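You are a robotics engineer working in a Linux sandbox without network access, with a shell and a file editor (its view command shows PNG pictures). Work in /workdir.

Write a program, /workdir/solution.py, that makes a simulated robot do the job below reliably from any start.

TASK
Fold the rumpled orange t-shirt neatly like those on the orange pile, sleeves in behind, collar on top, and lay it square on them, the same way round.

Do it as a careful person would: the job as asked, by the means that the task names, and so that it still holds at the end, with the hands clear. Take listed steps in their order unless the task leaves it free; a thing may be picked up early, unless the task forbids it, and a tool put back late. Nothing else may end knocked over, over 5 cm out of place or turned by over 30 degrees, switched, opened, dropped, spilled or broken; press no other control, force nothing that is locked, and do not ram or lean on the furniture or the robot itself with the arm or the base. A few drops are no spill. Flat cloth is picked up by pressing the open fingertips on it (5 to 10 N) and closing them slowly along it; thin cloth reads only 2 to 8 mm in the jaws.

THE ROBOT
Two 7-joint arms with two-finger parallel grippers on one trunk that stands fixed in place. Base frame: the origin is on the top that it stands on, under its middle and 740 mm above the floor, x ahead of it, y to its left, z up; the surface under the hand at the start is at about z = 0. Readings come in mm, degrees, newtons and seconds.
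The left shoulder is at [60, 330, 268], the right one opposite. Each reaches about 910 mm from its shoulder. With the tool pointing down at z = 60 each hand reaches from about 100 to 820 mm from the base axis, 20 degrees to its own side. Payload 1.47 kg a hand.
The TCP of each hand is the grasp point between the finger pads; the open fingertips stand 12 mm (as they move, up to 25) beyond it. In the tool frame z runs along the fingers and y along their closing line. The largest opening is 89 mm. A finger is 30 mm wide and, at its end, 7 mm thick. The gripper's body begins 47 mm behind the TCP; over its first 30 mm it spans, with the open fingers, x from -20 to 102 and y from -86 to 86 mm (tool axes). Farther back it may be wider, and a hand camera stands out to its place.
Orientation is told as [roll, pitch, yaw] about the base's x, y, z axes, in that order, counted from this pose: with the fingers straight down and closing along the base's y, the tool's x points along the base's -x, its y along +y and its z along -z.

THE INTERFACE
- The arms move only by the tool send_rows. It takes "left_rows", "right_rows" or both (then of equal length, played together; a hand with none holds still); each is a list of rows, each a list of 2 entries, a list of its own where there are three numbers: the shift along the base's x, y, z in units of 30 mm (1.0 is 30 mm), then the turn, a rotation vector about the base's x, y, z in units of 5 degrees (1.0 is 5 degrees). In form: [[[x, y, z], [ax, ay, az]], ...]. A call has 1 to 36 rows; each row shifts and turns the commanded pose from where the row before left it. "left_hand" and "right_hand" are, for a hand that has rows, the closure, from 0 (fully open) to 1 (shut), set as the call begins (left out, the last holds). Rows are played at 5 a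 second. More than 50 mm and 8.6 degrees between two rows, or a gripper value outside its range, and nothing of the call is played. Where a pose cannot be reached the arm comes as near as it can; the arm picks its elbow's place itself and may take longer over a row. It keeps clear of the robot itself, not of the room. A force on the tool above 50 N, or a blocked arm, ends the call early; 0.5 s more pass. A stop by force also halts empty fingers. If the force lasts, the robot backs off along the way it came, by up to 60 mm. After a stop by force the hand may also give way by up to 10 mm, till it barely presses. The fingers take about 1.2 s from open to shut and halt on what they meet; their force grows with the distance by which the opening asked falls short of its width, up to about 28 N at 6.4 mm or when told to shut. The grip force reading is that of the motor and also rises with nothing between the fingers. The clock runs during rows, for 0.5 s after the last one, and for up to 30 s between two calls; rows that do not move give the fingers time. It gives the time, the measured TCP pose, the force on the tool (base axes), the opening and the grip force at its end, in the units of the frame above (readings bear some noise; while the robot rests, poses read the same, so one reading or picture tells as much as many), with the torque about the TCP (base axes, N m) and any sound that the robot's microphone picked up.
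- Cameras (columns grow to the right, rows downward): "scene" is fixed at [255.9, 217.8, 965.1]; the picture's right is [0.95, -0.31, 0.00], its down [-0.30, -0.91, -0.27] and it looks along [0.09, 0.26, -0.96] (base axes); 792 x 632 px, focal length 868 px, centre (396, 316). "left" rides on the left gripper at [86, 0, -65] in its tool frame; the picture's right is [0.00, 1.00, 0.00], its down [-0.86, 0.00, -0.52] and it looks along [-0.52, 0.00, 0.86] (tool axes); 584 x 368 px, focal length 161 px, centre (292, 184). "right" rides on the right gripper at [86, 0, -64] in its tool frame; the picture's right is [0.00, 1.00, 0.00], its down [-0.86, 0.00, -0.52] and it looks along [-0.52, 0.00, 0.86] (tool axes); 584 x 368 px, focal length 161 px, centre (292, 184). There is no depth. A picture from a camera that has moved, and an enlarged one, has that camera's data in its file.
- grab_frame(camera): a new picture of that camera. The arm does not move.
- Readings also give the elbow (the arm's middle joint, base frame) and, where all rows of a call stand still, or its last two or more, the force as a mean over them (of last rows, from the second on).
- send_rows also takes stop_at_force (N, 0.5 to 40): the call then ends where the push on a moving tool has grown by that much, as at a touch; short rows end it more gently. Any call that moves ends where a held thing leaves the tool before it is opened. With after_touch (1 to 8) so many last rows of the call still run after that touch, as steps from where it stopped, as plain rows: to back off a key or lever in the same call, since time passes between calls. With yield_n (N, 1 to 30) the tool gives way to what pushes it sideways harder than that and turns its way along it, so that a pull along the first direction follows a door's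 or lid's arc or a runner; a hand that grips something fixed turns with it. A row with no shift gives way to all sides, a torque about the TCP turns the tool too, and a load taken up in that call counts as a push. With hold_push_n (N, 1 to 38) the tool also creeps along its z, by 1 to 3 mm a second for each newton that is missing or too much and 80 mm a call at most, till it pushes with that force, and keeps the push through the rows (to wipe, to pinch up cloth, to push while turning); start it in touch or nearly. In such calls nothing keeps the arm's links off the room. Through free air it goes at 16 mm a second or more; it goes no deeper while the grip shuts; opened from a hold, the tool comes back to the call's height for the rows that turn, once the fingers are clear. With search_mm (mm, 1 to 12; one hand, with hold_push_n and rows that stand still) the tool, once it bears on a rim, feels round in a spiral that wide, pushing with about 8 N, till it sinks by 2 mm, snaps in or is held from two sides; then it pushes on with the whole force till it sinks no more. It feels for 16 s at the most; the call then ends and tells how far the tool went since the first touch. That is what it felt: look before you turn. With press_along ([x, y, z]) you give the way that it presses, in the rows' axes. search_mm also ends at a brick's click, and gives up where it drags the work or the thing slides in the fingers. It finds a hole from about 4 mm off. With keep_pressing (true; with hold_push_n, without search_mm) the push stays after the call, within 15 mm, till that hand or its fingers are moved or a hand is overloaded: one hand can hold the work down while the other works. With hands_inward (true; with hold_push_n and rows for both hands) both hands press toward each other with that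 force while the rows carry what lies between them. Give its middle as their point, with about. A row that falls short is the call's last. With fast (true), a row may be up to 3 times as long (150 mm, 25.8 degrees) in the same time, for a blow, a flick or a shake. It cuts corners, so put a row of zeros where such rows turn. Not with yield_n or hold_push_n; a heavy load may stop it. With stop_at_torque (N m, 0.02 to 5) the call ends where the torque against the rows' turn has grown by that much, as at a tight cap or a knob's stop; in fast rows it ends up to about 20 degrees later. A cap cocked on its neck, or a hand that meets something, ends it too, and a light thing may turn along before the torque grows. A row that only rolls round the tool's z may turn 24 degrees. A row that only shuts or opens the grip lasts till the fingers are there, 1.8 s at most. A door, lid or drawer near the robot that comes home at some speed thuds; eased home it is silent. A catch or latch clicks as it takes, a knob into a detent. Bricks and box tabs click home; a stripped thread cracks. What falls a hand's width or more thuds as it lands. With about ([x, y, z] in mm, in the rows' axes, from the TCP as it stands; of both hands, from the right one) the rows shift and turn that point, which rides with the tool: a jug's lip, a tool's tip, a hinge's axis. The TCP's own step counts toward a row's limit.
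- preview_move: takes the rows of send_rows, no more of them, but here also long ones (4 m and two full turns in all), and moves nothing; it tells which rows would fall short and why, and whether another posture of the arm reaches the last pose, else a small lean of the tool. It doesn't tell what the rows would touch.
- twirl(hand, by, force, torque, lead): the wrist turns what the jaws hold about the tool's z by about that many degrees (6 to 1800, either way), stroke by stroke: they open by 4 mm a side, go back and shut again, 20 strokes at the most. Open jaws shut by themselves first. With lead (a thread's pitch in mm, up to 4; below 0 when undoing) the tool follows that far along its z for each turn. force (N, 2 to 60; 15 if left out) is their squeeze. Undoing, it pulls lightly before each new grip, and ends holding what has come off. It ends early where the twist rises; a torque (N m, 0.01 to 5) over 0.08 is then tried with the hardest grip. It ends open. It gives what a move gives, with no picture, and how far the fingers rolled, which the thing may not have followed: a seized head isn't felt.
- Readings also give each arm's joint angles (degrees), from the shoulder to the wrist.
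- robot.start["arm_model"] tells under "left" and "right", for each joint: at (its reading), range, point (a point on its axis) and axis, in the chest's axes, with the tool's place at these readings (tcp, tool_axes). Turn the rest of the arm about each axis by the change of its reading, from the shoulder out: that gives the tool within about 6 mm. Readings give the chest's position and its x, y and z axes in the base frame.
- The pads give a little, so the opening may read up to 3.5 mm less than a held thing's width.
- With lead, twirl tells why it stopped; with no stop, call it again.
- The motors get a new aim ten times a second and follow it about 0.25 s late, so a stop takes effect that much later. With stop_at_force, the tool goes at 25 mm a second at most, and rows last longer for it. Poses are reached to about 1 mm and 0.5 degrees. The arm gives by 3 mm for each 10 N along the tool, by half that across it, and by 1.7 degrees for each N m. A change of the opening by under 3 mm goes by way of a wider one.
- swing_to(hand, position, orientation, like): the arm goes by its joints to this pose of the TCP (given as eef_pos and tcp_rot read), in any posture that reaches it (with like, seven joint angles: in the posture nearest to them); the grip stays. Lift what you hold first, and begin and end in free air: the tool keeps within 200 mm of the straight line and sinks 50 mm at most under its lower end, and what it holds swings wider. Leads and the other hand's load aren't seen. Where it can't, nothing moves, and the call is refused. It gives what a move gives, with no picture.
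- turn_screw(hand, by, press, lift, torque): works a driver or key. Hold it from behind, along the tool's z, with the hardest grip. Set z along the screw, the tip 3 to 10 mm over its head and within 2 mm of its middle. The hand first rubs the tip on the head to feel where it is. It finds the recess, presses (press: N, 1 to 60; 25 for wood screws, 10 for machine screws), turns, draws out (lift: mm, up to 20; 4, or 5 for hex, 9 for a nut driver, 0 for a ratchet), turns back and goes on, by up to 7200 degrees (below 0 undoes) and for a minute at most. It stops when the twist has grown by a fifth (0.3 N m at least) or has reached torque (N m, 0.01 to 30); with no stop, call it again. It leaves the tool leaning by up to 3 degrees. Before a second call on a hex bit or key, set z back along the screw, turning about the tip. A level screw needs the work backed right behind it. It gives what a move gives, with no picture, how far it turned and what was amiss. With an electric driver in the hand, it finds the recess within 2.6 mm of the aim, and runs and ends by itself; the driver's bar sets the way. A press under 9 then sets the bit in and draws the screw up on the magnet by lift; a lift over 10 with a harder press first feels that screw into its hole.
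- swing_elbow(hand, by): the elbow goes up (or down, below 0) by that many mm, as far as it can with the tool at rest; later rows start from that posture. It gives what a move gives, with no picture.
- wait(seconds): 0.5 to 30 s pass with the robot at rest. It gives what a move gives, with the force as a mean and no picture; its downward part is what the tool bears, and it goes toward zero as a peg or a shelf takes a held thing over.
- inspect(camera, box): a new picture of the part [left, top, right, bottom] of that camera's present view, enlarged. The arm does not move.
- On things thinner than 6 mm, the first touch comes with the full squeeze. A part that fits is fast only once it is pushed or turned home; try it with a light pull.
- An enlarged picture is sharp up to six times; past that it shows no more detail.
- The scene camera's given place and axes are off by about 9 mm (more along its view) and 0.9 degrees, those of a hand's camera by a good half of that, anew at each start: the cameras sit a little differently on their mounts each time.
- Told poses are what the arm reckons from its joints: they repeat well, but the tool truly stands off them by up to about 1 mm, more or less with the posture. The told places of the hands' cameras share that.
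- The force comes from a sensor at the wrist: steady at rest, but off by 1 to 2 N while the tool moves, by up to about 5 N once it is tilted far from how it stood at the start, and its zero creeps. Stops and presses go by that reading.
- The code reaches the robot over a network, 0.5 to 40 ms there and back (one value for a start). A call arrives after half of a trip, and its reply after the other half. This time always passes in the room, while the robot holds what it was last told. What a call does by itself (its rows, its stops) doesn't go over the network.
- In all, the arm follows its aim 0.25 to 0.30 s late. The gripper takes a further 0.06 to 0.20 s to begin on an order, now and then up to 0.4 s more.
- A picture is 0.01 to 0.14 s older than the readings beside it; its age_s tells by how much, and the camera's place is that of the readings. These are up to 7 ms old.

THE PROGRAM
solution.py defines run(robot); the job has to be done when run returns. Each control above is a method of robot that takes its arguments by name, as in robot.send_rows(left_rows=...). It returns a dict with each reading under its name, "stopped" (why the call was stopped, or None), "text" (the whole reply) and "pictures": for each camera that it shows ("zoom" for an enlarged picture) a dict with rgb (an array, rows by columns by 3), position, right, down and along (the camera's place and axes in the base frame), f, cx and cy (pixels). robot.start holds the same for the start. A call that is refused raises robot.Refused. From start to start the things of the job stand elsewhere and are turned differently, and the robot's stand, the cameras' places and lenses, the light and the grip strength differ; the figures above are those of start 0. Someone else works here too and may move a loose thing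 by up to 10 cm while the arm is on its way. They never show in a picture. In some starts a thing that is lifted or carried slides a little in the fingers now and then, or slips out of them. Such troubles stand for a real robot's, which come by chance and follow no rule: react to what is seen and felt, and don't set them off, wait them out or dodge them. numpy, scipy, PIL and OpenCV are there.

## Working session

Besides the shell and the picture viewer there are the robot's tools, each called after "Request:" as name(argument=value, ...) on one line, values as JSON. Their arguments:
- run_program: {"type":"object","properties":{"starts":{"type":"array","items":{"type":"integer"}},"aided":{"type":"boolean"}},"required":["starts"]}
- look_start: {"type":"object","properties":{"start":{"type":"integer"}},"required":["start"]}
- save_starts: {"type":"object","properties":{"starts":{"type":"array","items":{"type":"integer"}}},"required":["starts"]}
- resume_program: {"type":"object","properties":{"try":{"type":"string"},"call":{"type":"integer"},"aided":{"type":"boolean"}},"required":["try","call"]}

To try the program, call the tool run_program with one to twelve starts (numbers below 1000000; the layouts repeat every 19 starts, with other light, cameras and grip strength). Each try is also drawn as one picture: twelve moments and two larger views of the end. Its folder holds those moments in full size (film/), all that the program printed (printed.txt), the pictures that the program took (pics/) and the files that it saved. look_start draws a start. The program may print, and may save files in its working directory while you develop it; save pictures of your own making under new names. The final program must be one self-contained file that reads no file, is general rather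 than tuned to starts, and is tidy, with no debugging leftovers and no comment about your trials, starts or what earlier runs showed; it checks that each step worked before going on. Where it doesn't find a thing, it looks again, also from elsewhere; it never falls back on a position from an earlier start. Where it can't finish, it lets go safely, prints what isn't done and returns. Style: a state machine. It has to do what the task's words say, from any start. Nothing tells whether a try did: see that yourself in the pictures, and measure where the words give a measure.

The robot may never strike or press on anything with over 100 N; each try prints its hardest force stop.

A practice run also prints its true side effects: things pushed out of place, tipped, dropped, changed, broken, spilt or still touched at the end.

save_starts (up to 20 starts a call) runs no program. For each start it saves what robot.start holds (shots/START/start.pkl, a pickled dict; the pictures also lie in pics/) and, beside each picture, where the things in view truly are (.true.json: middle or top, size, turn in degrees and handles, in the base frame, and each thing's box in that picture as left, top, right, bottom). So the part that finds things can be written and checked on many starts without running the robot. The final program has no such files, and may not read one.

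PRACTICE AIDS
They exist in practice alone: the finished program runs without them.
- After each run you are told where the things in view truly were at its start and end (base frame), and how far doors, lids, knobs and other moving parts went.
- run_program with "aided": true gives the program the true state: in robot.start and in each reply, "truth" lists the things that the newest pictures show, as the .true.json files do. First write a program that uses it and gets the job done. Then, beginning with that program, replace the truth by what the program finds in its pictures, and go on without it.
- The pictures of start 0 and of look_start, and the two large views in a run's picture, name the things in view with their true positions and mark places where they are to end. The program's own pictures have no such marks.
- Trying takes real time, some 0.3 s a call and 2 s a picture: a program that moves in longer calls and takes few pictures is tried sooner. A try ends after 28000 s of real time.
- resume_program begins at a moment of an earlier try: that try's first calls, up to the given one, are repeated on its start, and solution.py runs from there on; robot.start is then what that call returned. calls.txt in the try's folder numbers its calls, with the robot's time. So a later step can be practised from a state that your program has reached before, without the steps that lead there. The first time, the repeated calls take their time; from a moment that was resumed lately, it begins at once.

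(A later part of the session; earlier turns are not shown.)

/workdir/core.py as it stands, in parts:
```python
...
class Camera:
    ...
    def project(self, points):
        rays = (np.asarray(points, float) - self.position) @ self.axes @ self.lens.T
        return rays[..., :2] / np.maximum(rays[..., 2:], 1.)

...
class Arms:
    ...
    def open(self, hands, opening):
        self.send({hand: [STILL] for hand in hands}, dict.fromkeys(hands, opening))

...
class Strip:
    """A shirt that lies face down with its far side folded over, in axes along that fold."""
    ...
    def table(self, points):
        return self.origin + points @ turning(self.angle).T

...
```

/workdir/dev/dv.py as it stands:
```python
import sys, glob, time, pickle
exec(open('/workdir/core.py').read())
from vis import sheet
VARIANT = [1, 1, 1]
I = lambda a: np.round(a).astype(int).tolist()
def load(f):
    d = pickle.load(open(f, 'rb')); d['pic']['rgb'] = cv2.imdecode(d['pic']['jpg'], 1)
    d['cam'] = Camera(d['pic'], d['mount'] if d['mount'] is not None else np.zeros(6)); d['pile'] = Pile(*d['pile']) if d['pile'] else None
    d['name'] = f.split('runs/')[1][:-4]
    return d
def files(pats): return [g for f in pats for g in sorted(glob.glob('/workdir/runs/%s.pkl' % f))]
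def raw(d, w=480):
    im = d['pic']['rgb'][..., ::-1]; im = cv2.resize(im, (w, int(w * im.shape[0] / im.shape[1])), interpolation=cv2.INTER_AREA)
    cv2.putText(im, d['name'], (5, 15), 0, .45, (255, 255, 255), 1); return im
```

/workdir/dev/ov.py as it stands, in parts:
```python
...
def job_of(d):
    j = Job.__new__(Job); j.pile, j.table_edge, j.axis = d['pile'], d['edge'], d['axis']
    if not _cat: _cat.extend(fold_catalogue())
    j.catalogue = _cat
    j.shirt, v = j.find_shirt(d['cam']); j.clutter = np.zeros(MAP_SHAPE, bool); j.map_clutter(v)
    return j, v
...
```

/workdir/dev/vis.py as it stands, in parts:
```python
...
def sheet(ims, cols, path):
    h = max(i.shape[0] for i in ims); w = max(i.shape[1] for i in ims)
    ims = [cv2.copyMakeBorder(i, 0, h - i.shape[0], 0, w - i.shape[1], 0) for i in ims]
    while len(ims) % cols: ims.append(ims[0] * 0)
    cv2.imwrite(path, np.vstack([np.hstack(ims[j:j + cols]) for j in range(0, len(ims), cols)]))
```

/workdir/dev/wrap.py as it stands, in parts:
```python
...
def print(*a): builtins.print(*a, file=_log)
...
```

```bash
cd /workdir/dev; cat fin.py; cat ov3.py; cat lib.py; ls ../runs | grep -E '^02[5-7]' | tr '\n' ' '; ls ../runs/026*/*check_right.pkl ../runs/025*/*check_right.pkl ../runs/027*/*check_right.pkl; diff /tmp/src_026/c_job.py ../src/c_job.py
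```

```text
from dv import *
def pile_ortho(d, T, z, half=200, res=.6):
    ang = T['yaw'] - 90; c = vec(*T['centre'][:2])
    g = np.arange(-half, half, res); S, U = np.meshgrid(g, g, indexing='ij')
    P = c + S[..., None] * unit(ang) + U[..., None] * unit(ang + 90)
    uv = d['cam'].project(np.dstack([P, np.full(S.shape, z)])).astype('f4')
    im = cv2.remap(d['pic']['rgb'], uv[..., 0], uv[..., 1], cv2.INTER_CUBIC)[..., ::-1].copy()
    Q = lambda s, u: (int((u + half) / res), int((s + half) / res))
    cv2.rectangle(im, Q(-122, -107.5), Q(122, 107.5), (255, 255, 0), 1)
    loc = lambda p: ((vec(*p[:2]) - c) @ turning(ang))
    out = ''
    for t in d['truth'] or []:
        if t['name'] == 'orange t-shirt':
            for n, p in zip(('H', 'H', 'S', 'S', 'N'), t['own_corners'] + [t['neck']]):
                cv2.circle(im, Q(*loc(p)), 3, (255, 255, 255), -1); cv2.putText(im, n, Q(*loc(p)), 0, .6, (255, 255, 255), 2); out += ' %s%s' % (n, I([*loc(p), p[2]]))
            out += ' box ' + str(I([loc(p) for p in t['corners']])) + ' top %d' % t['top_z']
    cv2.putText(im, d['name'], (5, 15), 0, .5, (255, 255, 255), 1)
    return im, out
def top_truth(f):
    for g in sorted(glob.glob(f.rsplit('/', 1)[0] + '/*.pkl'))[::-1] + sorted(glob.glob('/workdir/runs/02[56]_start%d/*survey_right.pkl' % (int(f.split('_start')[1].split('/')[0]) % 19))):
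        tr = [t for t in pickle.load(open(g, 'rb'))['truth'] or [] if t['name'].startswith('folded') and t['centre'][2] > 30]
        if tr: return tr[0]
if __name__ == '__main__':
    ims = []
    for f in files(sys.argv[3:]):
        d = load(f); T = top_truth(f); p = d['pile']
        if T is None: T = {'yaw': p.angle + 91.3, 'centre': p.centre + (0, 4.5)}
        im, out = pile_ortho(d, T, 62, 185, float(sys.argv[2])); ims.append(im)
        print(d['name'], 'pile est', I((p.centre - T['centre'][:2]) @ turning(T['yaw'] - 90)), round(p.angle - T['yaw'] + 90, 1), round(p.top), out)
    sheet(ims, int(sys.argv[1]), '/workdir/pics/b.jpg')
from ov import *
import re
ims=[]
for f in files(sys.argv[3:]):
    d=load(f); j,v=job_of(d)
    if j.shirt is None or j.shirt.area<40000: continue
    L=open(f.rsplit('/',1)[0]+'/log.txt').read(); i=L.index('picture '+d['name'].split('/')[1]); t=L[i:i+700]
    m=re.search(r'fit ([\d.]+) (\[.*\])',t.split('==')[0])
    if m: j.shirt.pose=Pose(eval(m[2])); j.shirt.fit=float(m[1])
    n=re.search(r'== (\w+).*\n   grip (\[.*\])',t); marks=[]
    if n:
        g=np.array(eval(n[2])); marks=g[:2] if g.ndim==2 else [g]
    im=overlay(d,j,v,x0=90,x1=660,y0=60,y1=830,scale=float(sys.argv[2]),marks=marks)
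    cv2.rectangle(im,(0,0),(im.shape[1],18),(0,0,0),-1)
    cv2.putText(im,'%s %.2f %s %s'%(d['name'][4:].replace('_assess_left',''),j.shirt.fit,n[1][:9] if n else '', g[2].tolist() if n and g.ndim==2 else ''),(3,13),0,.42,(255,255,255),1)
    ims.append(im)
sheet(ims,int(sys.argv[1]),'/workdir/pics/b.jpg')
import math, time, pickle, os
import numpy as np, cv2
from scipy.spatial.transform import Rotation as Rot

_log = open('log.txt', 'a', buffering=1)
_print = print
def print(*a): _print(*a, file=_log)
R0 = np.diag([-1.0, 1.0, -1.0])
SH = {'left': np.array([60., 330, 268]), 'right': np.array([60., -330, 268])}
V = lambda *a: np.array(a, float)
def ori(roll=0, pitch=0, yaw=0):
    return Rot.from_euler('xyz', [roll, pitch, yaw], degrees=True).as_matrix() @ R0
def rpy(R):
    return Rot.from_matrix(R @ R0).as_euler('xyz', degrees=True)
def tool(az, tilt, spin=0):
    a, t = np.radians([az, tilt])
    z = np.array([np.sin(t) * np.cos(a), np.sin(t) * np.sin(a), -np.cos(t)])
    x = np.array([np.cos(t) * np.cos(a), np.cos(t) * np.sin(a), np.sin(t)])
    return np.column_stack([x, np.cross(z, x), z]) @ Rot.from_euler('z', spin, degrees=True).as_matrix()
def azim(h, p):
    return math.degrees(math.atan2(p[1] - SH[h][1], p[0] - SH[h][0]))
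def lean(h, p, dmax=605):
    r = np.hypot(*(np.array(p[:2]) - SH[h][:2]))
    t = np.radians(np.arange(-40, 111.))
    wr = r - 247 * np.sin(t) - 76 * np.cos(t); wz = p[2] - 268 + 247 * np.cos(t) - 76 * np.sin(t)
    d = np.hypot(wr, wz)
    up = np.degrees(np.arctan2(wr, wz) - np.arccos(np.clip((297.7 ** 2 + d * d - 351.2 ** 2) / (2 * 297.7 * d), -1, 1)))
    cost = np.abs(np.degrees(t)) + 3 * np.maximum(0, d - dmax) + 10 * np.maximum(0, -22 - up) + 3 * np.maximum(0, 190 - d)
    return float(np.degrees(t[np.argmin(cost)]))
def easy(h, p, heading=None):
    a = azim(h, p)
    return tool(a, lean(h, p), 0 if heading is None else a - heading)
def start_no():
    return int(os.getcwd().rsplit('start', 1)[1].split('_')[0])
def shirt(rep):
    for t in rep.get('truth') or []:
        if t.get('name') == 'orange t-shirt': return t
I = lambda a: np.round(a).astype(int).tolist()

class Bot:
    def __init__(s, robot):
        s.r = robot; s.last = robot.start; s.t0 = time.time(); s.tr = shirt(robot.start); s.k = 0
    def pose(s, h):
        return np.array(s.last[h + '_eef_pos'], float), ori(*s.last[h + '_tcp_rot'])
    def took(s, rep, tag='', hands=('left', 'right')):
        s.last = {**s.last, **rep}; l = s.last; s.k += 1
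        s.tr = shirt(rep) or s.tr
        line = '#%d %.0fr %.1fs %s' % (s.k, time.time() - s.t0, l['clock'], tag)
        for h in hands:
            line += ' | %s %s F%s w%.1f ex%d' % (h[0].upper(), I(l[h + '_eef_pos']), l[h + '_contact_force'], l[h + '_gripper_width'], l[h + '_elbow'][0])
        print(line)
        for t in rep['text'].split('\n'):
            if ': [' not in t and not any(k in t for k in ('clock', 'gripper_width', 'finger_force', 'truth', 'so far')): print('     !', t[:200])
        return rep
    def truth(s):
        t = s.tr
        if t: print('     truth', I(t['own_corners']), 'neck', I(t['neck']), t['lies_open'])
        return t
    def path(s, left=None, right=None, step=45., turn=8., lh=None, rh=None, still=0, tag='', **kw):
        """left/right: list of waypoints (pos, R); R None keeps, R a number or 'e' is the easy pose (with that heading)"""
        ways = {h: w for h, w in (('left', left), ('right', right)) if w is not None}
        cur = {h: s.pose(h) for h in ways}
        rows = {h: [] for h in ways}
        for k in range(len(next(iter(ways.values())))):
            d = {}
            for h, w in ways.items():
                p, R = w[k]
                p = cur[h][0] if p is None else np.array(p, float)
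                if R is None: R = cur[h][1]
                elif isinstance(R, str): R = easy(h, p)
                elif np.isscalar(R): R = easy(h, p, R)
                d[h] = (p - cur[h][0], Rot.from_matrix(R @ cur[h][1].T).as_rotvec(degrees=True))
                cur[h] = (p, R)
            n = max(1, *[math.ceil(max(np.linalg.norm(a) / step, np.linalg.norm(b) / turn)) for a, b in d.values()])
            for h in ways:
                rows[h] += [[(d[h][0] / n / 30).tolist(), (d[h][1] / n / 5).tolist()]] * n
        for h in ways: rows[h] += [[[0, 0, 0], [0, 0, 0]]] * still
        N = len(next(iter(rows.values())))
        for i in range(0, N, 36):
            a = {h + '_rows': rows[h][i:i + 36] for h in ways}
            if lh is not None: a['left_hand'] = lh
            if rh is not None: a['right_hand'] = rh
            rep = s.took(s.r.send_rows(**a, **kw), tag, list(ways))
            if rep['stopped']:
                if 'blocked' in rep['stopped']: raise RuntimeError(rep['stopped'])
                break
        return rep
    def go(s, h, p=None, R=None, grip=None, **kw):
        return s.path(**{h: [(p, R)], h[0] + 'h': grip}, **kw)
    def snap(s, cam, name, box=None):
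        rep = s.r.grab_frame(camera=cam) if box is None else s.r.inspect(camera=cam, box=[int(v) for v in box])
        s.k += 1; s.tr = shirt(rep) or s.tr
        pic = rep['pictures']['zoom' if box is not None else cam]
        name = '%03d_%s' % (s.k, name)
        pickle.dump({'pic': pic, 'truth': rep.get('truth'), 'read': {k: v for k, v in s.last.items() if k not in ('pictures',)}}, open(name + '.pkl', 'wb'))
        cv2.imwrite(name + '.jpg', pic['rgb'][..., ::-1])
        return pic
    def zoom(s, cam, name, pts):
        p, R = s.pose(cam)
        c = {'position': p + R @ V(86, 0, -65), 'right': R @ V(0, 1, 0), 'down': R @ V(-.856, 0, -.517), 'along': R @ V(-.517, 0, .856), 'f': 161.4, 'cx': 292, 'cy': 184}
        uv = proj(c, pts)[0]
        lo = np.clip(uv.min(0), 0, [560, 350]); hi = np.clip(uv.max(0), lo + 16, [584, 368])
        return s.snap(cam, name, [*lo, *hi])
    def ready(s):
        s.path(left=[((450, 480, 380), tool(110, 0)), ((450, 480, 400), tool(25, 0))], right=[((450, 0, 380), tool(110, 0)), ((450, -50, 400), tool(40, 0))], tag='ready')
    def pinch(s, h, xy, R, z=0, opening=50, push=7):
        s.go(h, (xy[0], xy[1], z + 50), R, grip=1 - opening / 89, tag='over')
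        s.go(h, (xy[0], xy[1], z), stop_at_force=3, tag='touch')
        s.go(h, grip=1.0, hold_push_n=push, tag='shut')
def proj(pic, P):
    d = np.asarray(P, float) - pic['position']
    z = d @ pic['along']
    return np.stack([pic['cx'] + pic['f'] * (d @ pic['right']) / z, pic['cy'] + pic['f'] * (d @ pic['down']) / z], -1), z
def boxpts(x0, x1, y0, y1, z0=0, z1=0):
    return [(x, y, z) for x in (x0, x1) for y in (y0, y1) for z in (z0, z1)]
def flat(h, p, heading, dmax=610):
    best = None
    for t in range(-30, 66, 2):
        R = tool(heading, t); z = R[:, 2]
        k = np.array(p, float) - 247 * z - SH[h]
        n = k - z * (k @ z); w = k - 76 * n / np.linalg.norm(n); d = np.linalg.norm(w)
        up = np.degrees(np.arctan2(np.hypot(*w[:2]), w[2]) - np.arccos(np.clip((297.7 ** 2 + d * d - 351.2 ** 2) / (2 * 297.7 * d), -1, 1)))
        c = abs(t) + 3 * max(0, d - dmax) + 10 * max(0, -22 - up) + max(0, 190 - d)
        if best is None or c < best[0]: best = (c, R)
    return best[1]
def tipz(R, opening=40):
    return 23 * -R[2, 2] + 12 * abs(R[2, 0])
def tcp_for(tip, R):
    """TCP position that puts the lowest fingertip edge at tip"""
    low = 23 * R[:, 2] - 12 * R[:, 0] * np.clip(R[2, 0] * 6, -1, 1)
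    return np.array(tip, float) - low
def pinch2(b, opening=40, **spots):
    """spots: hand -> (xy, heading, z)"""
    Rs = {h: flat(h, (*s[0], 25), s[1]) for h, s in spots.items()}
    g = {h[0] + 'h': 1 - opening / 89 for h in spots}
    b.path(**{h: [(tcp_for((*s[0], 70), Rs[h]), Rs[h]), (tcp_for((*s[0], s[2] + 8), Rs[h]), Rs[h])] for h, s in spots.items()}, **g, tag='over', step=35)
    b.path(**{h: [(None, None)] for h in spots}, still=4, hold_push_n=6, tag='press')
    b.path(**{h: [(None, None)] for h in spots}, hold_push_n=6, **{h[0] + 'h': 1.0 for h in spots}, tag='shut')
def tips(h, pts, heading):
    out = []
    for p in pts:
        R = flat(h, V(*p) + V(0, 0, 25), heading); out.append((tcp_for(p, R), R))
    return out
def top(b, name, box=(100, 640, 200, 780)):
    b.go('left', (440, 480, 590), tool(15, 22), tag='look')
    b.zoom('left', name, boxpts(*box))
    return b.truth()
def shift(b, tag='', step=30, lh=None, rh=None, **d):
    w = {}
    for h, ds in d.items():
        p = b.pose(h)[0]; w[h] = []
        for v in ds:
            p = p + V(*v); w[h].append((p, None))
    return b.path(**w, tag=tag, step=step, lh=lh, rh=rh)
def tip_of(b, h):
    p, R = b.pose(h)
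    return p + 23 * R[:, 2] - 12 * R[:, 0] * np.clip(R[2, 0] * 6, -1, 1)
def both(b, pl, pr, hl, hr, **kw):
    return b.path(left=tips('left', pl, hl), right=tips('right', pr, hr), **kw)
def release(b, out, hands=('left', 'right'), opening=24):
    b.path(**{h: [(None, None)] for h in hands}, **{h[0] + 'h': 1 - opening / 89 for h in hands}, tag='open')
    shift(b, **{h: [V(*out, 0) * 8 + V(0, 0, 12), V(*out, 0) * 15 + V(0, 0, 70)] for h in hands}, tag='off')
def top(b, name, box=(100, 640, 200, 800)):
    b.path(left=[((440, 500, 590), tool(15, 22))], right=[((380, 30, 250), 'e')], tag='look', lh=0)
    b.zoom('left', name, boxpts(*box))
    return b.truth()
def rolled(h, pts, heading, rolls):
    """like tips, with the fingers swung by roll degrees toward the heading's left"""
    out = []
    for p, r in zip(pts, rolls):
        R = flat(h, V(*p) + V(0, 0, 25), heading); a = np.radians(heading)
        R = Rot.from_rotvec(V(np.cos(a), np.sin(a), 0) * r, degrees=True).as_matrix() @ R
        out.append((tcp_for(p, R), R))
    return out
def lean_for(h, tip, heading, dmax=612):
    """least lean, toward the shoulder's azimuth, that reaches the tip; closing line about across the heading"""
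    az = np.radians(azim(h, tip)); k = V(np.sin(az), -np.cos(az), 0)
    for t in range(0, 80, 2):
        R = Rot.from_rotvec(k * t, degrees=True).as_matrix() @ tool(heading, 0); z = R[:, 2]
        q = V(*tip) - 270 * z - SH[h]; n = q - z * (q @ z)
        if np.linalg.norm(q - 76 * n / np.linalg.norm(n)) < dmax: break
    return R
def free(h, pts, heading):
    out = []
    for p in pts:
        R = lean_for(h, p, heading); out.append((V(*p) - 23 * R[:, 2], R))
    return out
025_start0 025_start1 025_start12 025_start2 025_start3 025_start4 025_start5 025_start8 026_start0 026_start1 026_start10 026_start12 026_start2 026_start3 026_start4 026_start5 026_start6 026_start7 026_start8 026_start9 027_start10 027_start11 027_start12 027_start14 027_start15 027_start16 027_start17 027_start3 027_start4 027_start5 027_start6 027_start9 ../runs/026_start1/131_check_right.pkl
../runs/026_start5/132_check_right.pkl
../runs/026_start6/113_check_right.pkl
../runs/027_start10/139_check_right.pkl
../runs/027_start10/258_check_right.pkl
../runs/027_start15/166_check_right.pkl
../runs/027_start15/256_check_right.pkl
../runs/027_start4/209_check_right.pkl
../runs/027_start5/200_check_right.pkl
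../runs/027_start6/160_check_right.pkl
../runs/027_start9/200_check_right.pkl
11,12c11,17
< FOLDED_WIDTH = 205.
< MOST_STEPS = 45
---
> BOARD_MARGINS = (45., 34.)   # the pile's board stands out so far at its ends and its sides
> FINGER_ROOM = 28.            # a pinch keeps so far from the board and other laundry
> FOLDED_WIDTH = 208.
> FOLD_LINE = vec((122, 43), (117, LENGTH - 18))      # where the shirt is pinched to fold a side
> CREASE = FOLD_LINE - ((22, 5), (17, 0))             # and where that side then bends
> CUFF = vec(232, 153)
> MOST_TURNS, MOST_PLACINGS, MOST_STEPS = 8, 4, 90
81a87,92
>     def near_side(self, shirt, mark, radius):
>         """Where a point of the pattern lies on the near side, going by the outline round it, and the mean miss."""
>         points = self.table(np.vstack([mark, OUTLINE[np.hypot(*(OUTLINE - mark).T) < radius]])[:, ::-1] + (0, self.collar))
>         move, miss = shirt.snap(points[1:], points[0])
>         return move(points[0]), miss
> 
93c104
<         self.table_edge = None
---
>         self.table_edge, self.clutter = None, np.zeros(MAP_SHAPE, bool)
183c194,195
<         table = View(arms.picture('left'), 0).table[int(300 - MAP_ORIGIN[1]):int(700 - MAP_ORIGIN[1])]
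---
>         view = View(arms.picture('left'), 0)
>         table = view.table[int(300 - MAP_ORIGIN[1]):int(700 - MAP_ORIGIN[1])]
184a197
>         self.map_clutter(view)
186a200,205
>     def map_clutter(self, view):
>         """Note how far each place is from the board and other things; what the shirt hides stays as it was."""
>         self.clutter = view.clutter() | self.clutter & ~view.table
>         self.clutter[:, int(self.table_edge - 15 - MAP_ORIGIN[0]):] = False
>         self.clearance = -depth_in(self.clutter | draw([footprint(self.pile, *BOARD_MARGINS)]))
> 
212c231
<                     self.clearance = -depth_in(view.red)
---
>                     self.map_clutter(view)
218a238,251
>     def roomy(self, spot, direction):
>         """The spot, or the first place a little way on, where the fingers have cloth under them and room."""
>         spots = spot + np.arange(0, 44, 4.)[:, None] * unit(direction)
>         free = (sample(self.clearance, spots) >= FINGER_ROOM) & (sample(self.shirt.depth, spots) > 4)
>         return spots[free][0] if free.any() else None
> 
>     def cleared(self, grip):
>         """The grip, its ends moved toward each other until the fingers have room there."""
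>         heading = bearing(grip.bottom - grip.top)
>         top, bottom = self.roomy(grip.top, heading), self.roomy(grip.bottom, heading + 180)
>         if top is None or bottom is None:
>             return None
>         return Grip(top, bottom, grip.top_mark + (0, dist(top, grip.top)), grip.bottom_mark - (0, dist(bottom, grip.bottom)))
> 
234c267
<         return Grip(top, bottom, below_top_edge(across), HEM_CORNER - (13, 18))
---
>         return self.cleared(Grip(top, bottom, below_top_edge(across), HEM_CORNER - (13, 18)))
243,244c276,277
<         shoulder, hem = vec(122, 43), vec(117, LENGTH - 18)
<         return Grip(near_collar(shoulder * mirror), near_hem(hem * mirror), shoulder - (22, 5), hem - (17, 0))
---
>         shoulder, hem = FOLD_LINE * mirror
>         return self.cleared(Grip(near_collar(shoulder), near_hem(hem), *CREASE))
251c284
<         scores -= 3 * np.maximum(0, 30 - sample(self.clearance, points))
---
>         scores -= 3 * np.maximum(0, FINGER_ROOM - sample(self.clearance, points))
264,265c297,299
<         if shirt.fit > .86 and self.turns < 6:
<             sides = sorted((1, -1), key=lambda side: shirt.pose.place(vec(side * 150, 150))[0])
---
>         if shirt.fit > .86 and self.turns < MOST_TURNS:
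>             near, far = sorted((1, -1), key=lambda side: shirt.pose.place(vec(side * 150, 150))[0])
>             face_up = len(shirt.ink) > 1200
267,268c301,302
<             if shirt.fit > .93 and shirt.area > 140000 and len(shirt.ink) > 1200:
<                 self.grip = self.fold_line(sides[0])
---
>             if face_up and shirt.fit > .93 and shirt.area > 140000:
>                 self.grip = self.fold_line(near)
272c306
<                 for side in sides:
---
>                 for side in (far, near) if face_up and self.turns % 3 else (near, far):
292,293c326
<         pile = rectangle(self.pile.centre, self.pile.angle, self.pile.length, self.pile.width)
<         start = max(240., pile[:, 1].max() + 50)
---
>         start = max(240., footprint(self.pile)[:, 1].max() + 50)
325c358
<         """Raise the shirt between the hands to these points and draw it taut; gives the hands' distance."""
---
>         """Raise the shirt between the hands to these points and draw it taut; gives the width to hold it at."""
333c366
<         return arms.stretch(most, 12)
---
>         return arms.stretch(most, 9)
335,336c368,369
<     def lay(self, end, axis, width, drop):
<         """Lower the hanging shirt away from the robot, so that it lies down without sliding."""
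---
>     def lay(self, end, axis, width, travel, hanging):
>         """Lower the hanging shirt away from the robot, so that its lowest tip trails and the rest does not slide."""
338c371
<         steps = [(drop, drop + 30), (drop, drop - 8), (40, 45), (0, 12)]
---
>         steps = [(travel, hanging + 6), (travel - 32, hanging - 24), (40, 45), (0, 12)]
350,351c383,385
<         end, axis = vec(self.table_edge - 25, 170), 95
<         middle = end - 345 * unit(axis - 90) + 280 * unit(axis)
---
>         axis, far = 97, self.table_edge - 25
>         end = vec(far, max(110, max(y - .6 * (far - x) + 50 for x, y in footprint(self.pile))))
>         middle = end - 345 * unit(axis - 90) + 235 * unit(axis)
354c388
<         self.lay(end + max(0, 560 - width) / 2 * unit(axis), axis, width, 345)
---
>         self.lay(end, axis, width, 345, 360)
357,362c391,395
<     def free_place(self, grip):
<         """Where the right hand is to lay the shirt down, and its axis: clear of the pile and other laundry."""
<         pile = self.pile
<         from_pile = -depth_in(draw([rectangle(pile.centre, pile.angle, pile.length + 10, pile.width + 10)]))
<         pattern = (OUTLINE - grip.top_mark) @ turning(bearing(grip.bottom_mark - grip.top_mark) - 90)
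<         pattern = pattern[(pattern[:, 0] <= 0) & (pattern[:, 0] > -420)]
---
>     def free_place(self, grip, next_marks):
>         """Where the right hand is to lay the shirt down, and its axis, so that the marks can be pinched next."""
>         to_line = turning(bearing(grip.bottom_mark - grip.top_mark) - 90)
>         outline, marks = ((points - grip.top_mark) @ to_line * (.92, 1) - (0, 6)
>                           for points in (OUTLINE[OUTLINE[:, 0] < grip.top_mark[0]], next_marks))
364,365c397,398
<         for axis in range(88, 104, 2):
<             for y in range(230, 310, 4):
---
>         for axis in range(88, 108, 2):
>             for y in range(230, 330, 4):
367,369c400,403
<                 points = end + pattern @ turning(axis - 90).T
<                 cost = (max(0, 60 - sample(from_pile, points).min()) ** 2
<                         + 3 * max(0, 25 - sample(self.clearance, points).min()) ** 2 + 3 * (axis - 92) ** 2 + y / 10)
---
>                 lying, pinched = (sample(self.clearance, end + points @ turning(axis - 90).T)
>                                   for points in (outline, marks))
>                 cost = ((np.maximum(0, FINGER_ROOM + 14 - pinched) ** 2).sum() + .3 * max(0, 10 - lying.min()) ** 2
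>                         + (axis - 94) ** 2 + y / 10)
373c407
<     def turn_by(self, grip):
---
>     def turn_by(self, grip, next_marks):
376c410,411
<         heading, apart = bearing(grip.bottom - grip.top), dist(grip.top_mark, grip.bottom_mark)
---
>         heading, length = bearing(grip.bottom - grip.top), dist(grip.top_mark, grip.bottom_mark)
>         apart = min(dist(grip.top, grip.bottom), length) - 15
378a414
>             apart = max(apart, .8 * length)
381,389c417,423
<                       left=[Aim(at(grip.top + (.8 * apart - 10) * unit(turn), 130), turn) for turn in turns])
<         axis, end = self.free_place(grip)
<         drop = min(365., (end[0] - NEAREST) / unit(axis - 90)[0])
<         start = end - drop * unit(axis - 90)
<         width = self.hang(at(start + 15 * unit(axis), 410), at(start + (apart - 20) * unit(axis), 410), 110)
<         if abs(width - apart) > 55:
<             raise Setback(f'shoulder and hem are {width:.0f} mm apart')
<         self.lay(end, axis, width, drop)
<         self.axis = axis
---
>                       left=[Aim(at(grip.top + (.8 * length - 10) * unit(turn), 130), turn) for turn in turns])
>         self.axis, end = self.free_place(grip, next_marks)
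>         along, forward = unit(self.axis), unit(self.axis - 90)
>         travel = min(365., (end[0] - NEAREST) / forward[0])
>         middle = end - travel * forward + length / 2 * along
>         width = self.hang(at(middle - apart / 2 * along, 410), at(middle + apart / 2 * along, 410), length + 70 - apart)
>         self.lay(end, self.axis, width, travel, min(404, grip.top_mark[0] + 280))
392c426
<         self.turn_by(self.grip)
---
>         self.turn_by(self.grip, FOLD_LINE * (-1, 1))
399c433
<         self.turn_by(self.grip)
---
>         self.turn_by(self.grip, vec((90, 36), (-90, 36), (-CUFF[0], CUFF[1]), (-HALF_WIDTH, LENGTH - 21)))
408c442
<         if strip.waviness > 9 or strip.collar_miss > 4 or not 460 < strip.length < 510:
---
>         if strip.waviness > 9 or strip.collar_miss > 4.5 or not 460 < strip.length < 515:
410,411d443
<         if abs(strip.collar - FOLDED_WIDTH / 2) > 16:
<             raise Setback('the collar is not in the middle')
417a450,451
>         if abs(strip.collar - FOLDED_WIDTH / 2) > 17:
>             raise Setback('the collar would not be in the middle')
419c453,455
<         cuff = shirt.corner(strip.table(vec(SLEEVE_TIP[1], strip.collar + SLEEVE_TIP[0])), unit(strip.angle + 105))
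---
>         mark = CUFF if VARIANT[0] else vec(247, 125)
>         sleeve, miss = strip.near_side(shirt, mark, 95)
>         sleeve = shirt.within(sleeve, 9)
421c457
<         if abs(strip.local(cuff)[1] - strip.collar - SLEEVE_TIP[0]) > 35:
---
>         if miss > 6 or abs(strip.local(sleeve)[1] - strip.collar - mark[0]) > 35:
423,434c459,471
<         if abs(strip.local(corner)[1] - FOLDED_WIDTH / 2 - HALF_WIDTH) > 25:
<             raise Setback('the hem is not spread')
<         sleeve, hem = cuff + 13 * forward + 3 * along, corner + 5 * forward - 21 * along
<         width = (FOLDED_WIDTH + 2 * strip.collar) / 2
<         sleeve_way = 2 * (strip.local(sleeve)[1] - width) - 39
<         hem_way = 2 * (strip.local(hem)[1] - width) - 31
<         arms.pinch(36, right=grasp('right', sleeve, strip.angle - 5), left=grasp('left', hem, strip.angle))
<         right = [(10, 35), (.47 * sleeve_way, .56 * sleeve_way), (.67 * sleeve_way, .45 * sleeve_way),
<                  (.86 * sleeve_way, .29 * sleeve_way), (sleeve_way, 28)]
<         left = [(6, 25, 0), (hem_way, hem_way + 12, 10), (hem_way - 14, 60, 20), (hem_way - 10, 35, 28),
<                 (hem_way, 20, 28)]
<         arms.move(pace=22, right=[Aim(at(sleeve + s * forward, z), strip.angle - 12) for s, z in right],
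---
>         hem = self.roomy(shirt.within(corner + 5 * forward - 21 * along, 6), strip.angle - 176)
>         if hem is None or abs(strip.local(corner)[1] - FOLDED_WIDTH / 2 - HALF_WIDTH) > 25:
>             raise Setback('the hem does not lie spread and free')
>         landing = 2 * np.clip(2 * strip.collar, FOLDED_WIDTH - 5, FOLDED_WIDTH + 5) - (strip.collar + mark[0] - 8) + 36
>         way = strip.local(sleeve)[1] - landing
>         right = [(10, 35), (.47 * way, .56 * way + 10), (.75 * way, .5 * way + 10), (.92 * way, .3 * way + 5), (way, 28)]
>         way = 2 * (strip.local(hem)[1] - FOLDED_WIDTH) - 29
>         left = [(6, 25, 0), (way, way + 12, 10), (way - 14, 60, 20), (way - 10, 35, 28), (way, 20, 28)]
>         if VARIANT[1]:
>             left = [(4, 25, 0), (way - 25, way - 5, 10), (way - 12, way - 20, 30), (way - 10, 48, 44), (way - 3, 26, 44)]
>         spot = grasp('right', sleeve, strip.angle - 15)
>         arms.pinch(36, right=spot, left=grasp('left', hem, strip.angle))
>         arms.move(pace=22, right=[spot._replace(tip=at(sleeve + s * forward, z)) for s, z in right],
454,457c491,497
<         edges = [strip.sides(first, first + 70) for first in range(50, 420, 70)]
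<         widths = [near - far for far, near in edges]
<         if max(widths) > FOLDED_WIDTH + 25 or min(widths) < FOLDED_WIDTH - 25:
<             raise Setback(f'the strip is {min(widths):.0f} to {max(widths):.0f} mm wide')
---
>         widths = [near - far for far, near in (strip.sides(first, first + 70) for first in range(50, 420, 70))]
>         if max(abs(width - FOLDED_WIDTH) for width in widths) > 22 or abs(strip.collar - widths[0] / 2) > 18:
>             print(f'lay_on_pile: the strip is {min(widths):.0f} to {max(widths):.0f} mm wide, or lopsided')
>             self.turns += 2
>             ends = strip.table(vec((strip.top_at(14) + 20, 14), (strip.length - 20, 14)))
>             self.grip = self.cleared(Grip(*ends, *CREASE))
>             return self.fold_far_side if self.grip and self.turns < MOST_TURNS else self.assess
460,461c500,502
<         spots = {hand: strip.table(vec(strip.top_at(across) + 12, across))
<                  for hand, across in (('left', far + 12), ('right', near - 12))}
---
>         bite, inset, opening = (20, 16, 54) if VARIANT[2] else (14, 13, 46)
>         spots = {hand: strip.table(vec(strip.top_at(across) + bite, across))
>                  for hand, across in (('left', far + inset), ('right', near - inset))}
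463c504
<         arms.pinch(44, left=Aim(at(spots['left'], 4), heading), right=Aim(at(spots['right'], 4), heading, 14))
---
>         arms.pinch(opening, left=Aim(at(spots['left'], 4), heading), right=Aim(at(spots['right'], 4), heading, 14))
475c516
<                                           self.station(205, 200)))
---
>                                           self.station(245, 200)))
477c518
<                                           self.station(-72, 28)))
---
>                                           self.station(-87 + bite, 28)))
491,493c532,555
<         view = self.pile_view('right', self.pile.top + 15, 240)
<         top, score = match_print(self.pile, view, 80, 21)
<         return None
---
>         faults = self.faults(self.arms.picture('right', around(self.pile.centre, self.pile.top, 240)))
>         if not faults:
>             return None
>         if self.placings >= MOST_PLACINGS:
>             raise Hopeless(' and '.join(faults))
>         print('check:', ' and '.join(faults))
>         return self.take_from_pile
> 
>     def faults(self, camera):
>         """What is amiss with the shirt on the pile."""
>         pile = self.pile
>         top, score = match_print(pile, View(camera, pile.top + 22), 60, 15)
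>         if score < .7:
>             return ['the print does not show smooth on top']
>         outline = max(outlines(View(camera, pile.top + 12).cloth, 0), key=lambda found: draw([found]).sum())
>         on_pile, on_shirt = ((outline - p.centre) @ turning(p.angle) for p in (pile, top))
>         shift = (top.centre - pile.centre) @ turning(pile.angle)
>         beyond_pile = (abs(on_pile) - (pile.length / 2, pile.width / 2)).max(1)
>         beyond_shirt = np.maximum(-on_shirt[:, 0] - pile.length / 2, abs(on_shirt[:, 1]) - FOLDED_WIDTH / 2)
>         print('   score %.2f shift' % score, np.round(shift), 'turn %.1f' % (top.angle - pile.angle), 'beyond pile %.0f shirt %.0f' % (beyond_pile.max(), beyond_shirt[beyond_pile > 5].max(initial=0)))
>         return [fault for fault, found in (
>             ('it lies off the pile', abs(shift).max() > 17 or beyond_pile.max() > 27),
>             ('it lies askew', abs(top.angle - pile.angle) > 6),
>             ('something sticks out', (beyond_shirt[beyond_pile > 5] > 15).any())) if found]
515a578
>         self.turns += 1ls: cannot access '../runs/025*/*check_right.pkl': No such file or directory
```

```bash
cd /workdir/dev; python fin.py 4 0.8 '026*/*check_right' '027*/*check_right'; python - <<'E'
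import pickle,json
d=pickle.load(open('/workdir/runs/027_start15/166_check_right.pkl','rb'))
for t in d['truth']: print(json.dumps(t)[:900])
E
```

```text
026_start1/131_check_right pile est [-1, -5] -2.2 49  H[-159, -90, 11] H[-145, 79, 33] S[10, -35, 59] S[79, -110, 75] N[-107, -11, 63] box [[90, -151], [86, 112], [-141, 121], [-169, -109]] top 88
026_start5/132_check_right pile est [-1, -5] -1.5 48  H[-144, -17, 28] H[-146, 57, 37] S[7, 81, 59] S[-22, -54, 60] N[-98, -1, 61] box [[89, -95], [100, 97], [-142, 107], [-148, -76]] top 91
026_start6/113_check_right pile est [0, -6] -1.1 48  H[-155, -100, 24] H[-147, 18, 21] S[1, 85, 53] S[-4, -96, 60] N[-103, -27, 57] box [[89, 83], [-151, 72], [-150, -131], [90, -127]] top 82
027_start10/139_check_right pile est [-1, -4] -2.4 49  H[-107, -70, 60] H[-72, 124, 36] S[1, 54, 56] S[20, -61, 65] N[-99, -14, 58] box [[114, -120], [121, 113], [-80, 117], [-109, -102]] top 93
027_start10/258_check_right pile est [0, -4] -2.4 49  H[-97, -115, 48] H[-69, 140, 15] S[-1, 9, 55] S[17, -72, 68] N[-101, -6, 52] box [[120, -128], [115, 143], [-64, 160], [-97, -115]] top 89
027_start15/166_check_right pile est [1, -4] -1.6 47  H[-91, -34, 61] H[-85, 57, 58] S[-13, 40, 58] S[-9, -25, 60] N[-109, -9, 63] box [[120, 106], [-106, 104], [-106, -97], [113, -111]] top 99
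027_start15/256_check_right pile est [0, -4] -1.6 47  H[-88, -131, 11] H[-81, 17, 57] S[-6, -18, 55] S[26, -92, 57] N[-58, 6, 86] box [[124, 111], [-105, 93], [-90, -140], [116, -141]] top 105
027_start4/209_check_right pile est [0, -5] -1.6 54  H[-95, -110, 29] H[-82, 52, 61] S[-13, 26, 56] S[43, -105, 59] N[-118, -4, 52] box [[108, -133], [131, 108], [-108, 92], [-97, -117]] top 92
027_start5/200_check_right pile est [0, -4] -1.5 48  H[-103, -102, 51] H[-90, 68, 58] S[-3, 26, 65] S[42, -72, 67] N[-107, -9, 53] box [[117, -118], [124, 108], [-105, 98], [-103, -102]] top 96
027_start6/160_check_right pile est [0, -6] -1.1 48  H[-99, -84, 62] H[-88, 6, 61] S[1, 87, 61] S[-30, -40, 55] N[-109, -4, 60] box [[120, 96], [-102, 88], [-103, -130], [106, -124]] top 88
027_start9/200_check_right pile est [-1, -5] -0.6 41  H[-134, -38, 60] H[-128, 52, 67] S[21, -20, 57] S[107, -94, 73] N[-65, 5, 80] box [[90, 143], [-130, 125], [-101, -88], [112, -155]] top 93
{"name": "orange t-shirt", "centre": [356.0, 20.0, 63.0], "corners": [[499.0, 78.0, 56.0], [287.0, 157.0, 67.0], [215.0, -30.0, 68.0], [415.0, -122.0, 59.0]], "top_z": 99.0, "own_corners": [[252.0, 23.0, 61.0], [290.0, 106.0, 58.0], [351.0, 64.0, 58.0], [332.0, 2.0, 60.0]], "lies_open": 0.29, "neck": [244.0, 53.0, 63.0]}
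{"name": "folded orange t-shirt", "centre": [349.0, 22.0, 40.0], "size": [215.0, 244.0, 21.0], "yaw": 69.0, "tilt": 0, "foot_top_z": [30.0, 50.0]}
{"name": "folded orange t-shirt", "centre": [339.0, 19.0, 19.0], "size": [215.0, 244.0, 21.0], "yaw": 66.0, "tilt": 0, "foot_top_z": [7.0, 31.0]}
{"name": "shirt board", "centre": [343.0, 21.0, 5.0], "size": [260.0, 310.0, 9.0], "yaw": 67.0, "tilt": 0, "foot_top_z": [0.0, 9.0]}
```

View /workdir/pics/b.jpg

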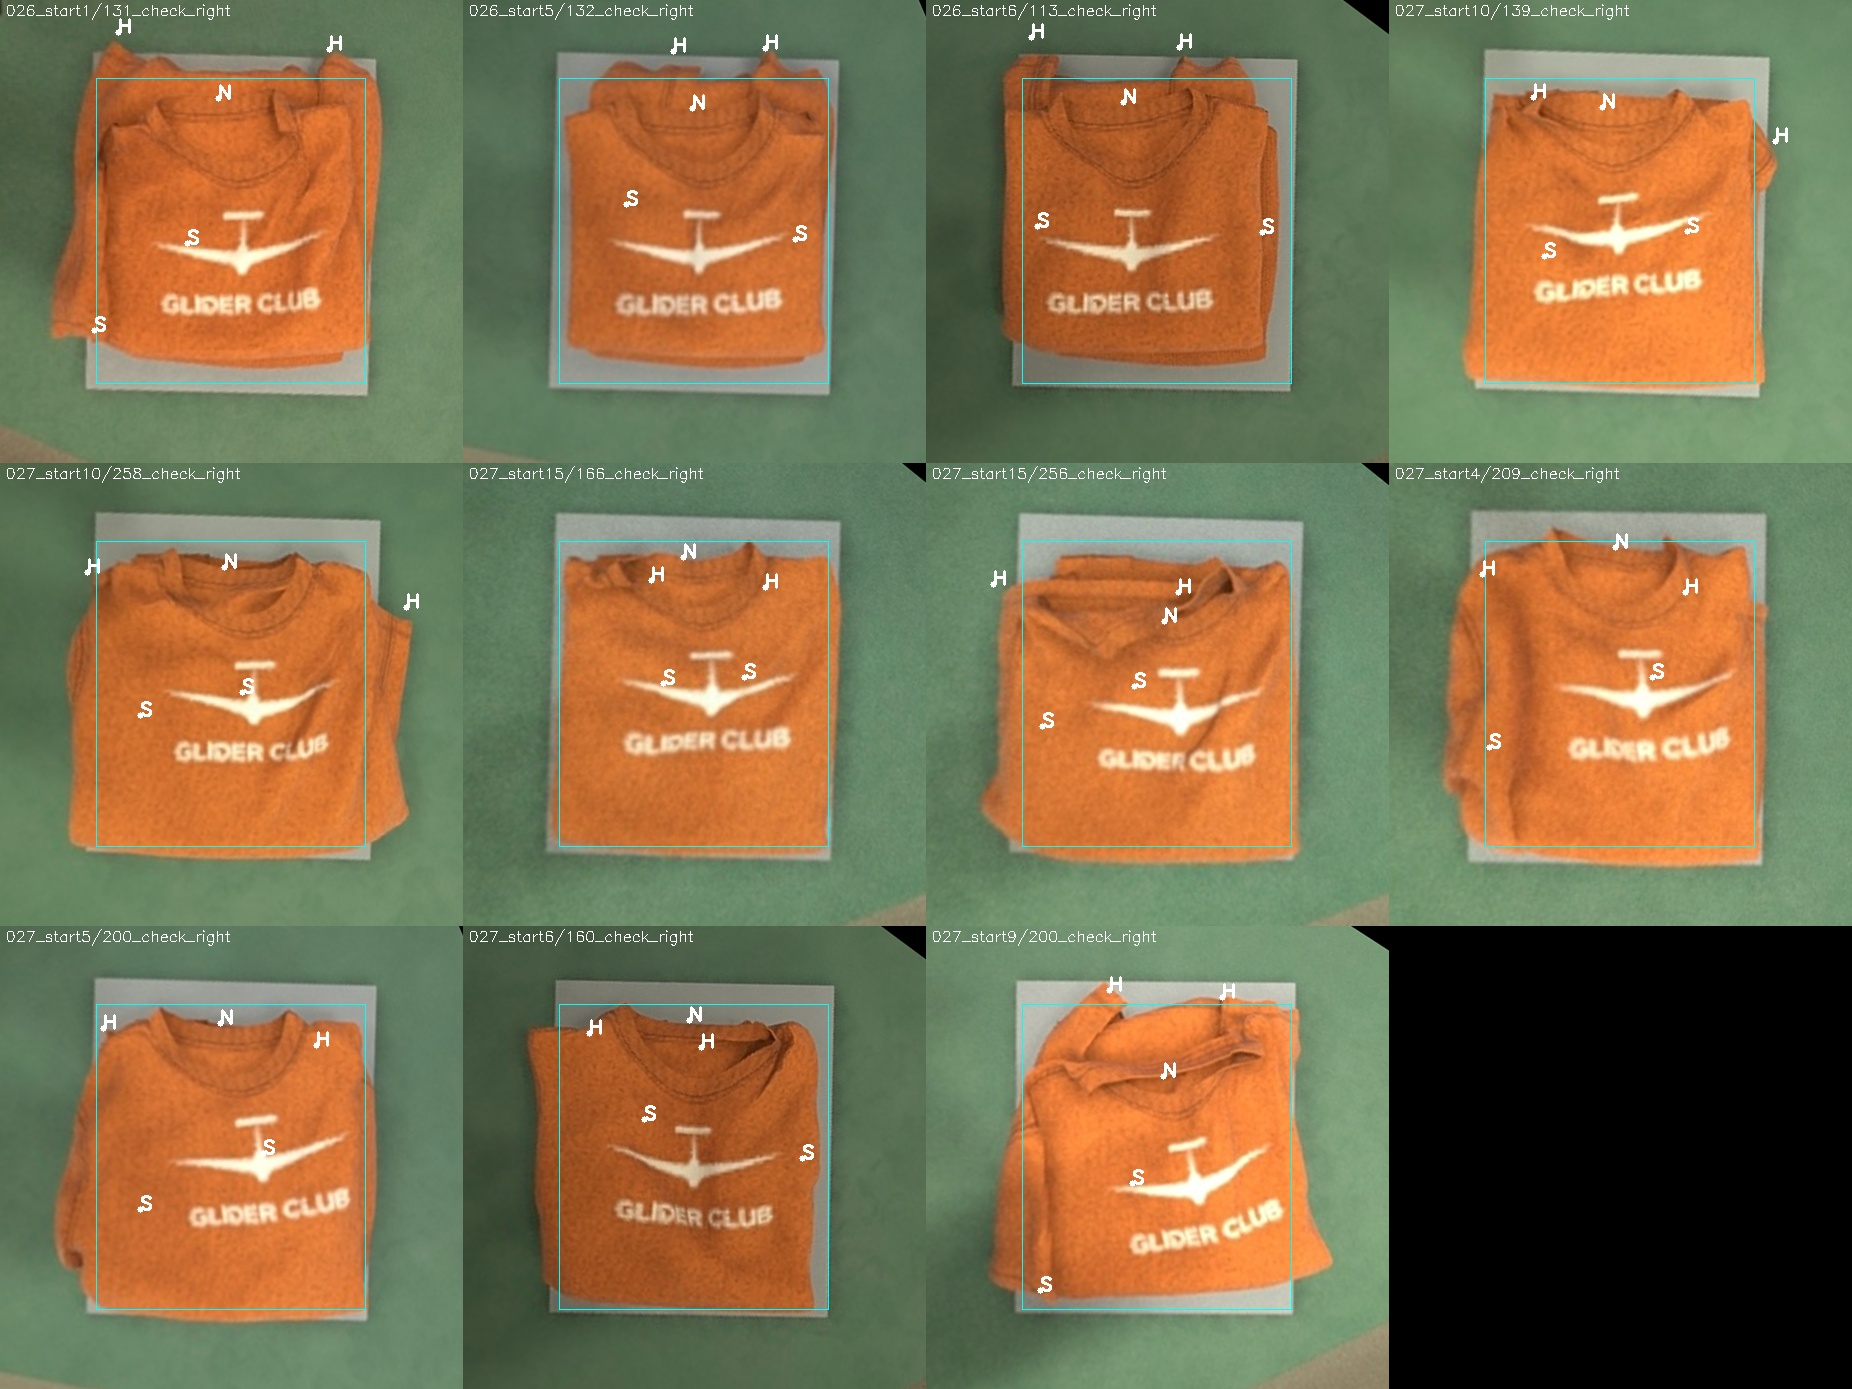

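```bash
cd /workdir/dev; cat dv.py; cat > sh.py <<'E'
# shoulder ends of strips: sh.py COLS RES s0 s1 pats
from ov import *
ims=[]
res=float(sys.argv[2]); s0,s1=float(sys.argv[3]),float(sys.argv[4])
for f in files(sys.argv[5:]):
    d=load(f); j,v=job_of(d)
    try: st=Strip(j.shirt,d['axis'] or 95)
    except Exception as e: print(f,e); continue
    S,T=np.meshgrid(np.arange(s0,s1,res),np.arange(-30,260,res),indexing='ij')
    P=st.table(np.dstack([S,T]))
    uv=d['cam'].project(np.dstack([P,np.full(S.shape,6)])).astype('f4')
    im=cv2.remap(d['pic']['rgb'],uv[...,0],uv[...,1],cv2.INTER_CUBIC)[...,::-1].copy()
    g=im[...,2].astype('f4'); m=(im[...,2].astype(int)-im[...,1])>30
    lo,hi=np.percentile(g[m],[.3,99.7]); im=np.where(m[...,None],np.clip((g-lo)/(hi-lo)*235+20,0,255)[...,None]*np.ones(3),im*.5).astype('u1')
    cv2.putText(im,d['name'][:16],(3,13),0,.5,(0,255,255),1); ims.append(im)
sheet(ims,int(sys.argv[1]),'/workdir/pics/b.jpg')
E
ls ../runs/02[67]*/*lay_on_pile_left.pkl | head -50
```

```text
import sys, glob, time, pickle
exec(open('/workdir/core.py').read())
from vis import sheet
VARIANT = [1, 1, 1]
I = lambda a: np.round(a).astype(int).tolist()
def load(f):
    d = pickle.load(open(f, 'rb')); d['pic']['rgb'] = cv2.imdecode(d['pic']['jpg'], 1)
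    d['cam'] = Camera(d['pic'], d['mount'] if d['mount'] is not None else np.zeros(6)); d['pile'] = Pile(*d['pile']) if d['pile'] else None
    d['name'] = f.split('runs/')[1][:-4]
    return d
def files(pats): return [g for f in pats for g in sorted(glob.glob('/workdir/runs/%s.pkl' % f))]
def raw(d, w=480):
    im = d['pic']['rgb'][..., ::-1]; im = cv2.resize(im, (w, int(w * im.shape[0] / im.shape[1])), interpolation=cv2.INTER_AREA)
    cv2.putText(im, d['name'], (5, 15), 0, .45, (255, 255, 255), 1); return im
../runs/026_start1/114_lay_on_pile_left.pkl
../runs/026_start1/121_lay_on_pile_left.pkl
../runs/026_start5/115_lay_on_pile_left.pkl
../runs/026_start5/122_lay_on_pile_left.pkl
../runs/026_start6/094_lay_on_pile_left.pkl
../runs/026_start6/105_lay_on_pile_left.pkl
../runs/026_start8/112_lay_on_pile_left.pkl
../runs/027_start10/119_lay_on_pile_left.pkl
../runs/027_start10/126_lay_on_pile_left.pkl
../runs/027_start10/222_lay_on_pile_left.pkl
../runs/027_start10/242_lay_on_pile_left.pkl
../runs/027_start10/249_lay_on_pile_left.pkl
../runs/027_start15/145_lay_on_pile_left.pkl
../runs/027_start15/152_lay_on_pile_left.pkl
../runs/027_start15/236_lay_on_pile_left.pkl
../runs/027_start15/243_lay_on_pile_left.pkl
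../runs/027_start4/191_lay_on_pile_left.pkl
../runs/027_start4/200_lay_on_pile_left.pkl
../runs/027_start5/181_lay_on_pile_left.pkl
../runs/027_start5/190_lay_on_pile_left.pkl
../runs/027_start6/119_lay_on_pile_left.pkl
../runs/027_start6/139_lay_on_pile_left.pkl
../runs/027_start6/146_lay_on_pile_left.pkl
../runs/027_start6/241_lay_on_pile_left.pkl
../runs/027_start9/176_lay_on_pile_left.pkl
../runs/027_start9/183_lay_on_pile_left.pkl
```

```bash
cd /workdir/dev; python sh.py 6 0.9 -25 510 026_start1/114* 026_start5/115* 026_start6/094* 026_start8/112* 027_start10/119* 027_start10/242* 027_start15/145* 027_start6/139* 027_start15/236* 027_start4/191* 027_start5/181* 027_start9/176*
```

```text
(no output)
```

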